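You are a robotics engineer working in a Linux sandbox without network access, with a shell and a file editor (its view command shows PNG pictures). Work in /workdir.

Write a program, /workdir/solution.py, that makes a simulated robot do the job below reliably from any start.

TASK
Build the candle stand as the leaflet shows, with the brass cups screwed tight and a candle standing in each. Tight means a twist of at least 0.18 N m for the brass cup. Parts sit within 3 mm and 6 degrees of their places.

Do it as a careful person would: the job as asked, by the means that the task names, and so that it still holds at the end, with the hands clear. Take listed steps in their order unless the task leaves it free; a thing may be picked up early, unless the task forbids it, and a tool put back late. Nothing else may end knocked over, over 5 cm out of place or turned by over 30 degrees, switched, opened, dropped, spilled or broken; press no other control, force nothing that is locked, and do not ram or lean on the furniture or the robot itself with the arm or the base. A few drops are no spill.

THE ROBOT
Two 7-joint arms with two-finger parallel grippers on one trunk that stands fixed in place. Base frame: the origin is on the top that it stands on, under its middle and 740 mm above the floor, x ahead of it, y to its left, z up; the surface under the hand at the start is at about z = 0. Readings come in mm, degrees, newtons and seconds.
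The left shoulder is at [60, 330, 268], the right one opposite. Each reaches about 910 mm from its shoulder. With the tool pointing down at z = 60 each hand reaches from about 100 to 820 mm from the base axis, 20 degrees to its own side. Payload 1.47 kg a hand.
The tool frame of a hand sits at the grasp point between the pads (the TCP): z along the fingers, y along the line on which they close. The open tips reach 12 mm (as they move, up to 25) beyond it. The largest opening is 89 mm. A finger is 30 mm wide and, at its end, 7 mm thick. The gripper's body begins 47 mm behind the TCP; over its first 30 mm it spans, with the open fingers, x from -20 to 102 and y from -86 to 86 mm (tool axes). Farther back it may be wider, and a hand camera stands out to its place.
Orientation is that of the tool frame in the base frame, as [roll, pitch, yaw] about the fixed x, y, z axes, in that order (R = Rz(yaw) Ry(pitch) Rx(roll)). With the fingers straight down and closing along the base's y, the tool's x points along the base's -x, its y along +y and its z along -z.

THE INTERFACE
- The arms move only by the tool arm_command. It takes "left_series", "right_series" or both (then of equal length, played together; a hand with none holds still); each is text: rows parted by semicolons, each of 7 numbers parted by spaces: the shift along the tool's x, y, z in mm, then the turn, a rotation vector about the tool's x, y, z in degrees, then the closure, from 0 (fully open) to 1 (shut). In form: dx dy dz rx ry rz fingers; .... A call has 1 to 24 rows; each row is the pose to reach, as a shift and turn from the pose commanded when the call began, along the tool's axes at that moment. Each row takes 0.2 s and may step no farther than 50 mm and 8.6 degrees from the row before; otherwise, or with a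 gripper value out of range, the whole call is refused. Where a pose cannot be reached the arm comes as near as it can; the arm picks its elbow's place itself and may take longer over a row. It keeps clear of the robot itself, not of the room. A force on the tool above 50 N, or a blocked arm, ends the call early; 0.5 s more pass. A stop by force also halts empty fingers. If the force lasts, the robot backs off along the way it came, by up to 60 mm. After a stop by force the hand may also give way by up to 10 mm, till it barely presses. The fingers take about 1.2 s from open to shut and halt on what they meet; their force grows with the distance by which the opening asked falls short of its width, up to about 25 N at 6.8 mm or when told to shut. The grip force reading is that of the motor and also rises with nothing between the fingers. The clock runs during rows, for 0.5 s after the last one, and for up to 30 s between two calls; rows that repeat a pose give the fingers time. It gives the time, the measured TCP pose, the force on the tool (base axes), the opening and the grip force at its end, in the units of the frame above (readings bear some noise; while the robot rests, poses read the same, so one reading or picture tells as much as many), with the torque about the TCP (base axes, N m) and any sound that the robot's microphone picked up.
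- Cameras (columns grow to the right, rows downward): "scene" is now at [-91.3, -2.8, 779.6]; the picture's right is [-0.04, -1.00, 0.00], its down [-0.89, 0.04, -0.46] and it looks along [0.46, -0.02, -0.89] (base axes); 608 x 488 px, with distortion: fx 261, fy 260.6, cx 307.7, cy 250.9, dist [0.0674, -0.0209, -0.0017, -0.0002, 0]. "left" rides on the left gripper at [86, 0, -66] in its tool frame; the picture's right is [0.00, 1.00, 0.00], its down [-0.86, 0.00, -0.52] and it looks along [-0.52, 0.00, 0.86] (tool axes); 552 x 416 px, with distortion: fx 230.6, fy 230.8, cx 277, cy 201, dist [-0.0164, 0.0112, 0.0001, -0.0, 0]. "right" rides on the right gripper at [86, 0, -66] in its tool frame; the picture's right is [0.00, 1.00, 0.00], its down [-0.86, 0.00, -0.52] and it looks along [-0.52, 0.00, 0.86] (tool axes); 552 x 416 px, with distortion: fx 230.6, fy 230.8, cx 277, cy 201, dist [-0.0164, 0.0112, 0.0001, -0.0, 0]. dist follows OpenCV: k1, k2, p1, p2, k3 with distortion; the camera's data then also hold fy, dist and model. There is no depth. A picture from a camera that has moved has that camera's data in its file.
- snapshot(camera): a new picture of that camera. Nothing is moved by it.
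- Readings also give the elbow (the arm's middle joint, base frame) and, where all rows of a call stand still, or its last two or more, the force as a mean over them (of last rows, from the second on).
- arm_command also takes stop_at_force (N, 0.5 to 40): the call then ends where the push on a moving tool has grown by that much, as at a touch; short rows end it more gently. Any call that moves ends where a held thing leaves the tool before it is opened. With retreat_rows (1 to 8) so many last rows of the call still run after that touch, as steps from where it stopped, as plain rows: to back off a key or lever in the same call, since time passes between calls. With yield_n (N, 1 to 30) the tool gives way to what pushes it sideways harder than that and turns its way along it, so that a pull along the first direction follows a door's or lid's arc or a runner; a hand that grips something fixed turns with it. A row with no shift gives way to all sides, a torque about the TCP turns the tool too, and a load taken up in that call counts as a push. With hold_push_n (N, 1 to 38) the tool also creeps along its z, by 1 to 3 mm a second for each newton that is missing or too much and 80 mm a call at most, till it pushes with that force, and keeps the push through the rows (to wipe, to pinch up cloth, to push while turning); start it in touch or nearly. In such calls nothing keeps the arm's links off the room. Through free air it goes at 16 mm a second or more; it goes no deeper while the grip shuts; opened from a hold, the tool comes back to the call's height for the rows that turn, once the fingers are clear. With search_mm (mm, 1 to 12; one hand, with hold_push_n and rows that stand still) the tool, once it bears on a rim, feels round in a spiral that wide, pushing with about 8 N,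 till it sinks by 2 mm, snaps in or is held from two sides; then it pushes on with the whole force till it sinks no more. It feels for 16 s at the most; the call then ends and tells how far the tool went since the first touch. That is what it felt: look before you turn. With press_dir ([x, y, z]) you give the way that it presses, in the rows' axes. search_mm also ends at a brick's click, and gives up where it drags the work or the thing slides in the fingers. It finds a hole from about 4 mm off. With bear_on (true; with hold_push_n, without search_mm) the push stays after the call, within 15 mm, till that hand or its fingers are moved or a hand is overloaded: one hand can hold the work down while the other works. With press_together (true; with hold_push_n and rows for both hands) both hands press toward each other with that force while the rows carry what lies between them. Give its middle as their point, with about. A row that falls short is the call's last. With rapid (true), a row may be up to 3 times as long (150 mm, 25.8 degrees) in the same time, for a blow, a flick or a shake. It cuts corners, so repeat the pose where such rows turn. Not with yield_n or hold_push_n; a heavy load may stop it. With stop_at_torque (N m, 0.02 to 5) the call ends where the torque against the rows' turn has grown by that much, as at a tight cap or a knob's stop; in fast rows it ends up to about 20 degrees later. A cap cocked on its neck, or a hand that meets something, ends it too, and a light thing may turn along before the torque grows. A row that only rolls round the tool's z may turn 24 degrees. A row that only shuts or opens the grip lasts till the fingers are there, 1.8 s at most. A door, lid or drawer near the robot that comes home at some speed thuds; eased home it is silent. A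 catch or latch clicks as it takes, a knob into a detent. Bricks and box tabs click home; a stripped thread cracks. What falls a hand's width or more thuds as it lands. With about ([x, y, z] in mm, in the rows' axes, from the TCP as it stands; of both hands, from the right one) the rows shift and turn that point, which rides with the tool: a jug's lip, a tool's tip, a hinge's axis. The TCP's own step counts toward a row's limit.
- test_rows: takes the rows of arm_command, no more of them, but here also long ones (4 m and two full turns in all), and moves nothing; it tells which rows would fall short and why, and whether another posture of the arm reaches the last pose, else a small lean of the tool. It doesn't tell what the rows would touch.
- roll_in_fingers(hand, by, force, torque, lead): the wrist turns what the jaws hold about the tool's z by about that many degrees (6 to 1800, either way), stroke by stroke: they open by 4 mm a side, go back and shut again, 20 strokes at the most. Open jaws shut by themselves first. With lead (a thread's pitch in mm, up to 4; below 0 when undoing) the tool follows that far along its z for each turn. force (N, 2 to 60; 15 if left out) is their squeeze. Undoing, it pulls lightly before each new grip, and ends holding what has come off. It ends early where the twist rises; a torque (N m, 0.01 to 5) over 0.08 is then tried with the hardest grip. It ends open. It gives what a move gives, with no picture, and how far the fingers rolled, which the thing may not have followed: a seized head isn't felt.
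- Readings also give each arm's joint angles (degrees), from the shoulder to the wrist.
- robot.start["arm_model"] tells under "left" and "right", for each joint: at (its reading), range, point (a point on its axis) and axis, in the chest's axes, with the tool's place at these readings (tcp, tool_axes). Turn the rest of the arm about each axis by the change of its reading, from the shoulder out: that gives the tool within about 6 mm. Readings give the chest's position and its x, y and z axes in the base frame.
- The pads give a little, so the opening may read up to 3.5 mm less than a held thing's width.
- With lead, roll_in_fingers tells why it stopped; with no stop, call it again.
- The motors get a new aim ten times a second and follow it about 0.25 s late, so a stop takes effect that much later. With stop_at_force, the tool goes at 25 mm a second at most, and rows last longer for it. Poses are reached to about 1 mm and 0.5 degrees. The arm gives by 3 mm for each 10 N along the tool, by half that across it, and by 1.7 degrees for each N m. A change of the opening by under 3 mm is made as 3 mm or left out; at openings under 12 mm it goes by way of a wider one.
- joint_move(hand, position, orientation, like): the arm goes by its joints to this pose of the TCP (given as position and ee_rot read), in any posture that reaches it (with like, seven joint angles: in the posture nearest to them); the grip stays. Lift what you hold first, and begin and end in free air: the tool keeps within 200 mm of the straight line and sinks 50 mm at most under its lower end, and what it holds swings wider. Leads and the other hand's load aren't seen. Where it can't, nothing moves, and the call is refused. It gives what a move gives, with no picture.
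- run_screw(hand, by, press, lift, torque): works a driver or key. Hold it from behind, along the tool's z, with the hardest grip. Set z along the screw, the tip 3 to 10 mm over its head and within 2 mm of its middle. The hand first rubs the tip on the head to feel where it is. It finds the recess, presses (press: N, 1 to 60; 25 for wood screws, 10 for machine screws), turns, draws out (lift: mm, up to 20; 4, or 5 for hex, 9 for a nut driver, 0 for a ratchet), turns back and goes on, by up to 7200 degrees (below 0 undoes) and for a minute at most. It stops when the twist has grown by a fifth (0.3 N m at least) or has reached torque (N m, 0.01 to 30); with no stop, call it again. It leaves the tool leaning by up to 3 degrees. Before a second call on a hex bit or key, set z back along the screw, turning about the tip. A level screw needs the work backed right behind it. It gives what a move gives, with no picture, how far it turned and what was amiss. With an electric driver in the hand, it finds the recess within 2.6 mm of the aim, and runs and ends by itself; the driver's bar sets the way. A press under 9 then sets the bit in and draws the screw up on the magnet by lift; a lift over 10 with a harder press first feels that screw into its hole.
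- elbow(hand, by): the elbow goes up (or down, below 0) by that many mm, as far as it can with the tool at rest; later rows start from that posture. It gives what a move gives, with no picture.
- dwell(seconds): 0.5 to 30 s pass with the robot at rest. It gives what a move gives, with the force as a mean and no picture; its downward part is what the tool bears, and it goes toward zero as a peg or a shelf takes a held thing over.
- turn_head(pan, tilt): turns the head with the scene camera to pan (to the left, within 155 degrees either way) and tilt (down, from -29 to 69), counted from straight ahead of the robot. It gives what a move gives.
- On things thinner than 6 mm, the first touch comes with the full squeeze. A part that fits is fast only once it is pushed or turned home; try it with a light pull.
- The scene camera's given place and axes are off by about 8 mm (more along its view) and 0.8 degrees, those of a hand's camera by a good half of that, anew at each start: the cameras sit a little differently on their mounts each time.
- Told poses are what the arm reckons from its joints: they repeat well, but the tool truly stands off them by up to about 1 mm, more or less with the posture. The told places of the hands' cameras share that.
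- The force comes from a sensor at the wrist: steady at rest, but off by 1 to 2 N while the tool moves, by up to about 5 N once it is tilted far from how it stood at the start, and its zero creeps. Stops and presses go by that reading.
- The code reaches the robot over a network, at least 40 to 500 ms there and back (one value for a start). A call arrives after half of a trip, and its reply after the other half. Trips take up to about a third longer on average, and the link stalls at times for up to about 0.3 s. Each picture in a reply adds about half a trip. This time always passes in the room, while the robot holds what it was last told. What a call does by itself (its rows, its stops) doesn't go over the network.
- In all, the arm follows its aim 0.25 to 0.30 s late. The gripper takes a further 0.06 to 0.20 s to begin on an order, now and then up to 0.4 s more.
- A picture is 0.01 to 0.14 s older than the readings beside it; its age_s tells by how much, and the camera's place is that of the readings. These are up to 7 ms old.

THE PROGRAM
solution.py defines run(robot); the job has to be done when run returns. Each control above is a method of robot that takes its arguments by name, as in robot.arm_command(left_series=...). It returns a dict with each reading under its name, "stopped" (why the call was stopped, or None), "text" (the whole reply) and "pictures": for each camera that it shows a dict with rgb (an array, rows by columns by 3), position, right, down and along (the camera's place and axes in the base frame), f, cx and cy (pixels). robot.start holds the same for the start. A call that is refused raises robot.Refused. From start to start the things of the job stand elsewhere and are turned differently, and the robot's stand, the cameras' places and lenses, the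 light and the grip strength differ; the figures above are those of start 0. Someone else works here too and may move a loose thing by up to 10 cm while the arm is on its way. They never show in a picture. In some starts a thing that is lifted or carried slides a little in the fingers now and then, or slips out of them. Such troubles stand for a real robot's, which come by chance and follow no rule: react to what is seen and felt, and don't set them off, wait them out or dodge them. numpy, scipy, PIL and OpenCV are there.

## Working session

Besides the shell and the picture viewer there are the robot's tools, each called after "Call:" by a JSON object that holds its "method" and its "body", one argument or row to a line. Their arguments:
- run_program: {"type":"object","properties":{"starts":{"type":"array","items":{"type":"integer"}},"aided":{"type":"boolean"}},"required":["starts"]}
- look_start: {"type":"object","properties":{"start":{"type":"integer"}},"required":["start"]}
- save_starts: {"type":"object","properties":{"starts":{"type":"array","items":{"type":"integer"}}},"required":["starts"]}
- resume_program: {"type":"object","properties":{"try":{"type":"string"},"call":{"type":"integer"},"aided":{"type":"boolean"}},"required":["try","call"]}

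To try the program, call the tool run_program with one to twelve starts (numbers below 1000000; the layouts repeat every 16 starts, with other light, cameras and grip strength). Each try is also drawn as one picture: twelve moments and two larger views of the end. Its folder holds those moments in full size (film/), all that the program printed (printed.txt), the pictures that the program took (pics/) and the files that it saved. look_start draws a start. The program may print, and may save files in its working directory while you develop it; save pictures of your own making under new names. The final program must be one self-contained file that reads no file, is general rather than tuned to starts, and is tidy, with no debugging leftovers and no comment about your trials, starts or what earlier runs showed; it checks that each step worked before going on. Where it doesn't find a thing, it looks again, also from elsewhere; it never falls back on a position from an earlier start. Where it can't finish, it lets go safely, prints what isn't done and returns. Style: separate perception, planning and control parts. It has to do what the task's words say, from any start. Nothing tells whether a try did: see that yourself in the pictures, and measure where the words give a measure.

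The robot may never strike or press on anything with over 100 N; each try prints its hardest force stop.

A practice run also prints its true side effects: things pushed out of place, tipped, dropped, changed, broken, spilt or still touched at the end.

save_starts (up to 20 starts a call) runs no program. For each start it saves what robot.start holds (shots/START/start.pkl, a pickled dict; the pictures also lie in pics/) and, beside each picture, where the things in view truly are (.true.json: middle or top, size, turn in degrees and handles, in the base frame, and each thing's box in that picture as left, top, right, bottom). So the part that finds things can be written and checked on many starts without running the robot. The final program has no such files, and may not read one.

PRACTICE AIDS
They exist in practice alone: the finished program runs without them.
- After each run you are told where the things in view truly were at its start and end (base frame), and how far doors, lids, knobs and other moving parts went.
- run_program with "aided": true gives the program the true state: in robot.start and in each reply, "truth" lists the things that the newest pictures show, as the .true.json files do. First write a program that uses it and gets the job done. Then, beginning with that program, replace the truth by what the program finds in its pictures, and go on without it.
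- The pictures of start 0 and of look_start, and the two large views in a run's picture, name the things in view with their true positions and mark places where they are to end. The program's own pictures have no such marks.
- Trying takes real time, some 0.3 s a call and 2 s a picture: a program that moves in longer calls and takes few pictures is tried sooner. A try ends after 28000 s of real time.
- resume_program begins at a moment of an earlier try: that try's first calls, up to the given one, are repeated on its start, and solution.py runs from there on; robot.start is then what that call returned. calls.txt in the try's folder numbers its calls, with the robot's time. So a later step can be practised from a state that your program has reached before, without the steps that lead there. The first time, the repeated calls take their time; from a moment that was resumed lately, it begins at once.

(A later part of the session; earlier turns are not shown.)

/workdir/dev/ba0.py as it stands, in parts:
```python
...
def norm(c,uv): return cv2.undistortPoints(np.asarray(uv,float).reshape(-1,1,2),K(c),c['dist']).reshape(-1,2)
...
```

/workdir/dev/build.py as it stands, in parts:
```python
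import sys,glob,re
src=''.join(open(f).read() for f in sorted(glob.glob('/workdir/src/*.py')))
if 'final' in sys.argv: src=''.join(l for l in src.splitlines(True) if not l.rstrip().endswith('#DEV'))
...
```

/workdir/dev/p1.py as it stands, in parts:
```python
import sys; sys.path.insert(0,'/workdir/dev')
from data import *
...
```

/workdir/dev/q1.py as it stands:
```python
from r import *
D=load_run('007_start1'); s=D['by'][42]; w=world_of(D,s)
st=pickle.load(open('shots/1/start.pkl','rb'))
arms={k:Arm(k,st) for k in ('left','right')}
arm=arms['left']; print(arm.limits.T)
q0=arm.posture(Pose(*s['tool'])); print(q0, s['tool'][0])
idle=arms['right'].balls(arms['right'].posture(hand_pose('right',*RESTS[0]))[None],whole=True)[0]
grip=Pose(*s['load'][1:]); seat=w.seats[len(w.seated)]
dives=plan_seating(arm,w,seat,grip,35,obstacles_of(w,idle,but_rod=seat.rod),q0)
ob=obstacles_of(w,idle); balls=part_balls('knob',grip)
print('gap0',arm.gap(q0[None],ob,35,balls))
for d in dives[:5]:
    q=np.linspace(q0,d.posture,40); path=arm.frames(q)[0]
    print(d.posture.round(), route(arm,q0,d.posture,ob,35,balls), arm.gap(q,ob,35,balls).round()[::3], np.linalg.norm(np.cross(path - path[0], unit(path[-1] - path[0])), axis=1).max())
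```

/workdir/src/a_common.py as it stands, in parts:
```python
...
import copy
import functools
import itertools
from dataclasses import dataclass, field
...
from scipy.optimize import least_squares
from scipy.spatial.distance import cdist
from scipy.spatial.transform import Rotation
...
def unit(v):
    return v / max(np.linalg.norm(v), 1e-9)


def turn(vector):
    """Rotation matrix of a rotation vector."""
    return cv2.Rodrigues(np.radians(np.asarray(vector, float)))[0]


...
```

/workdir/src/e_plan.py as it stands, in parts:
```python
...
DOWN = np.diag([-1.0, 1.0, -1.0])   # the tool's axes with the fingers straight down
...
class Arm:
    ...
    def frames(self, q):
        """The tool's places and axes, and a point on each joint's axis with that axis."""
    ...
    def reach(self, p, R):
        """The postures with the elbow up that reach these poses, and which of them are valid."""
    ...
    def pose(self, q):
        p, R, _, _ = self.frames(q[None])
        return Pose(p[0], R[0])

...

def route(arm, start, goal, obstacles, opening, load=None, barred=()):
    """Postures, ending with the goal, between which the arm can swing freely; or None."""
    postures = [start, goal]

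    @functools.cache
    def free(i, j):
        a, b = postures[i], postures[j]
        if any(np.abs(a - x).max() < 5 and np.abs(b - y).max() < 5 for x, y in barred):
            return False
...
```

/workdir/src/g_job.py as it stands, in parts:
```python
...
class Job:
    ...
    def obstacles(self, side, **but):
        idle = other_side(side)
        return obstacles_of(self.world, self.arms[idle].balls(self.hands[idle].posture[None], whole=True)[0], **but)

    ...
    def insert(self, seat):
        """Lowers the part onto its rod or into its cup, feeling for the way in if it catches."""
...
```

```bash
cd /workdir; cat > dev/ed.py <<'EOF'
import re
def sub(f,a,b):
    f='/workdir/src/'+{'a':'a_common.py','b':'b_vision.py','c':'c_detect.py','d':'d_world.py','e':'e_plan.py','f':'f_control.py','g':'g_job.py'}.get(f,f)
    s=open(f).read(); assert s.count(a)==1,(f,s.count(a),a); open(f,'w').write(s.replace(a,b))
def redef(f,name,new):
    """replace a top-level def/class or a method (name like '    def foo') up to the next def of the same or lower indent"""
    f='/workdir/src/'+{'a':'a_common.py','b':'b_vision.py','c':'c_detect.py','d':'d_world.py','e':'e_plan.py','f':'f_control.py','g':'g_job.py'}[f]
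    L=open(f).read().split('\n'); ind=len(name)-len(name.lstrip())
    i,=[k for k,l in enumerate(L) if l.startswith(name+'(') or l.startswith(name+':')]
    j=i+1
    while j<len(L) and (not L[j].strip() or len(L[j])-len(L[j].lstrip())>ind): j+=1
    while not L[j-1].strip(): j-=1
    L[i:j]=new.strip('\n').split('\n') if new else []
    if not new:
        while i<len(L) and not L[i].strip(): del L[i]
    open(f,'w').write('\n'.join(L))
EOF
python3 - <<'EOF'
import sys; sys.path.insert(0,'/workdir/dev')
from ed import *
sub('a',"from scipy.spatial.distance","from scipy.sparse.csgraph import dijkstra\nfrom scipy.spatial.distance")
redef('e','def route','''
def waypoints(arm, first, last, top):
    """Postures with the fingers down, round about the way between two places."""
    home = np.array([380, 0.4 * arm.points[0, 1], max(first[2], last[2], top + 110)])
    places = [place + shift for place in (first, last, (first + last) / 2, (first + home) / 2, (last + home) / 2, home)
              for shift in (0 * Z, 80 * Z, 160 * Z, 70 * X, -70 * X, 70 * Y, -70 * Y)]
    turns = [turn(Z * heading) @ DOWN for heading in range(0, 360, 40)]
    q, valid = arm.reach(np.repeat(places, len(turns), 0), np.tile(turns, (len(places), 1, 1)))
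    return q[valid]


def route(arm, start, goal, obstacles, opening, load=None, barred=()):
    """Postures, ending with the goal, between which the arm can swing freely; or None."""
    def free(a, b):
        if any(np.abs(a - x).max() < 5 and np.abs(b - y).max() < 5 for x, y in barred):
            return False
        q = np.linspace(a, b, int(np.abs(b - a).max() / 3) + 3)
        path, gap = arm.frames(q)[0], arm.gap(q, obstacles, opening, load)
        wide = np.linalg.norm(np.cross(path - path[0], unit(path[-1] - path[0])), axis=1).max() > 160
        sinks = path[:, 2].min() < min(path[0, 2], path[-1, 2]) - 35
        return not wide and not sinks and gap.min() > min(12, gap[0] - 2, gap[-1] - 2)

    if free(start, goal):
        return [goal]
    vias = waypoints(arm, arm.pose(start).p, arm.pose(goal).p, obstacles.top)
    postures = np.vstack([start, goal, vias[arm.gap(vias, obstacles, opening, load) > 12]])
    costs = 40 + cdist(postures, postures, 'minkowski', p=2, w=(4, 4, 2, 2, 1, 1, 0.3)) ** 1.3
    tried = np.zeros(costs.shape, bool)
    for _ in range(600):
        lengths, following = dijkstra(costs, indices=1, return_predecessors=True)
        if np.isinf(lengths[0]):
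            break
        way = [0]
        while way[-1] != 1:
            way.append(following[way[-1]])
        for i, j in itertools.pairwise(way):
            if not tried[i, j] and not free(postures[i], postures[j]):
                costs[i, j] = costs[j, i] = np.inf
                break
            tried[i, j] = True
        else:
            return list(postures[way[1:]])
    return None
''')
sub('a',"import functools\n","")
EOF
sed -i 's/^    print(d.posture.round(), route.*/    t0=time.time(); r=route(arm,q0,d.posture,ob,35,balls); print(d.posture.round(), r and np.round(r).astype(int).tolist(), r and [arm.pose(q).p.round().tolist() for q in r], round(time.time()-t0,1))/' dev/q1.py; python3 dev/q1.py; time python3 dev/p1.py 0 1 2 3 7 9 12 13
```

```text
[[-175. -116. -175.   -3. -175.  -95. -175.]
 [ 175.  118.  175.  181.  175.  178.  175.]]
[ 109.92  -48.88   -0.    155.43   -0.16   73.61 -160.13] [-21.  104.7 230. ]
gap0 [9.71]
[ 69. -26.  -0. 142.  -0.  65. -11.] [[93, -53, 0, 157, 0, 76, -127], [72, -38, 0, 150, 0, 68, -68], [69, -26, 0, 142, 0, 65, -11]] [[49.0, 105.0, 230.0], [150.0, 60.0, 230.0], [181.0, 16.0, 230.0]] 0.2
[ 69. -26.  -0. 142.  -0.  65. -26.] [[93, -53, 0, 157, 0, 76, -127], [72, -38, 0, 150, 0, 68, -68], [69, -26, 0, 142, 0, 65, -26]] [[49.0, 105.0, 230.0], [150.0, 60.0, 230.0], [181.0, 16.0, 230.0]] 0.1
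[ 69. -26.   0. 142.  -0.  65.   4.] [[93, -53, 0, 157, 0, 76, -127], [72, -38, 0, 150, 0, 68, -68], [69, -26, 0, 142, 0, 65, 4]] [[49.0, 105.0, 230.0], [150.0, 60.0, 230.0], [181.0, 16.0, 230.0]] 0.2
[ 69. -26.  -0. 142.  -0.  65. -41.] [[93, -53, 0, 157, 0, 76, -127], [72, -38, 0, 150, 0, 68, -68], [69, -26, 0, 142, 0, 65, -41]] [[49.0, 105.0, 230.0], [150.0, 60.0, 230.0], [181.0, 16.0, 230.0]] 0.1
[ 69. -26.   0. 142.  -0.  65. -56.] [[93, -53, 0, 157, 0, 76, -127], [72, -38, 0, 150, 0, 68, -68], [69, -26, 0, 142, 0, 65, -56]] [[49.0, 105.0, 230.0], [150.0, 60.0, 230.0], [181.0, 16.0, 230.0]] 0.1
== 0 
  disc1 [ 204 -231   16] T24 l rest0 cost 5.4 lean 9 pitch 15 grip [ 0.   0.  16.7] direct True q [ 79  20   0  92 -10  67  83] legs 1 1 1.1s
== 1 move [143.  16.  36.] -> [203.  28.  37.] turn 0 [np.float64(1.1), np.float64(1.0)] 0.4s
  knob1 [-22 102  17] T0 l rest0 cost 6.6 lean 0 pitch 0 grip [0.  0.  9.6] direct True q [ 110  -48    0  155    0   73 -160] legs 6 3 1.2s
  disc1 [ 243 -316   19] T0 l rest0 cost 2.4 lean 0 pitch 0 grip [ 0.   0.  15.7] direct True q [74 46  0 50  0 84 -1] legs 4 1 1.4s
  disc1 [223 361  19] T0 r rest0 cost 5.6 lean 7 pitch 7 grip [ 0.   0.  17.7] direct True q [77 47  0 50  0 76  2] legs 4 1 0.7s
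== 2 
  disc1 [304 304  19] T0 r rest0 cost 2.4 lean 0 pitch 0 grip [ 0.   0.  15.7] direct True q [69 50  0 44  0 87 -6] legs 3 1 0.9s
  ball1 [  95 -244   18] T0 l rest0 cost 7.6 lean 23 pitch 23 grip [-0.   0.  15.2] direct True q [ 82   7   0 114  20  42 129] legs 3 1 1.2s
== 3 
  knob1 [100  43  17] T0 r rest0 cost 9.3 lean 23 pitch 23 grip [ 6.7  0.  12.3] direct True q [ 77  -3   0 119  12  84  28] legs 1 1 1.2s
  disc1 [ 205 -354   17] T29 l rest0 cost 9.3 lean 15 pitch 30 grip [ 0.   0.  16.7] direct True q [ 78  31   0  78   1  56 104] legs 4 1 0.9s
== 7 
  knob0 [113 180  17] T0 r rest0 cost 1.7 lean 0 pitch 0 grip [0.  0.  9.6] direct True q [ 84   8   0 107   0  65  24] legs 3 1 2.2s
  ball0 [  62 -146   18] T0 l rest0 cost 3.0 lean 0 pitch 0 grip [0.  0.  9.7] direct True q [ 90   1   0 115   0  64  30] legs 4 1 2.7s
  disc1 [250 337  19] T0 r rest0 cost 5.4 lean 7 pitch 7 grip [ 0.   0.  17.7] direct True q [74 41  0 60  0 72 -1] legs 4 1 1.6s
  ball1 [ 402 -207   27] T0 l rest0 cost 5.9 lean 15 pitch 15 grip [ 0.   0.  12.7] direct True q [  62   27    0   83  -15   64 -112] legs 1 1 0.9s
  disc1 [103  22  10] T0 r rest0 cost 9.6 lean 15 pitch 15 grip [ 0.   0.  18.7] direct True q [ 74 -16   0 133  14  72  54] legs 1 1 1.1s
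== 9 move [167. -23.  37.] -> [179. -23.  37.] turn -18 [np.float64(1.0), np.float64(0.9)] 0.4s
  knob2 [306 312  26] T0 l rest0 cost 5.2 lean 0 pitch 0 grip [0.  0.  9.6] direct True q [  4 -47   0 155   0  73   4] legs 1 1 1.7s
  knob1 [ 43 233  17] T0 r rest0 cost 13.3 lean 23 pitch 23 grip [ 6.7  0.  12.3] direct True q [  93    5    0  119  -12   36 -153] legs 5 1 1.3s
  ball2 [ 165 -419   18] T0 r rest0 cost 11.0 lean 22 pitch 23 grip [10.   0.  18.7] direct True q [-42 -50   0 154   1  98   3] legs 1 4 2.8s
  disc1 [195 290  19] T0 r rest0 cost 2.4 lean 0 pitch 0 grip [ 0.   0.  15.7] direct True q [78 34  0 70  0 76 48] legs 4 1 1.7s
  ball1 [ 600 -303   19] T80 r rest0 cost 13.6 lean 50 pitch 52 grip [-8.   0.  17.7] direct True q [-13   6   0 121  63  53 -90] legs 1 3 1.8s
  disc1 [ 232 -450   19] T0 r rest0 cost 6.8 lean 7 pitch 7 grip [-0.   0.  17.7] direct True q [-34 -48   0 154  -1  82  -4] legs 1 1 1.0s
== 12 
  knob1 [151 251  17] T0 r rest0 cost 6.5 lean 7 pitch 7 grip [-1.1  0.  11.7] direct True q [78 24  0 84  8 73 76] legs 3 1 0.9s
  disc1 [ 265 -305   19] T0 l rest0 cost 2.3 lean 0 pitch 0 grip [ 0.   0.  15.7] direct True q [72 44  0 53  0 83 -3] legs 4 1 1.3s
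  ball1 [ 88 -51  18] T0 l rest0 cost 5.7 lean 15 pitch 15 grip [ 0.   0.  12.7] direct True q [ 82  -5   0 120   6  78  20] legs 1 1 1.1s
  disc1 [227 411  19] T0 r rest0 cost 7.4 lean 15 pitch 15 grip [-0.   0.  18.7] direct True q [77 55  0 38 -1 72  3] legs 5 1 0.8s
== 13 move [238. -37.  37.] -> [238. -37.  37.] turn 24 [np.float64(0.9), np.float64(0.8)] 0.5s
  disc1 [55 85 10] T0 r rest0 cost 5.5 lean 7 pitch 7 grip [-0.   0.  17.7] direct True q [ 88  -6   0 122   5  69  41] legs 4 1 1.9s
  disc1 [ 223 -398   19] T0 l rest0 cost 7.3 lean 15 pitch 15 grip [-0.   0.  18.7] direct True q [78 48  0 50 -1 66  3] legs 4 1 0.9s
real	2m38.367s
user	2m37.414s
sys	0m0.114s
```

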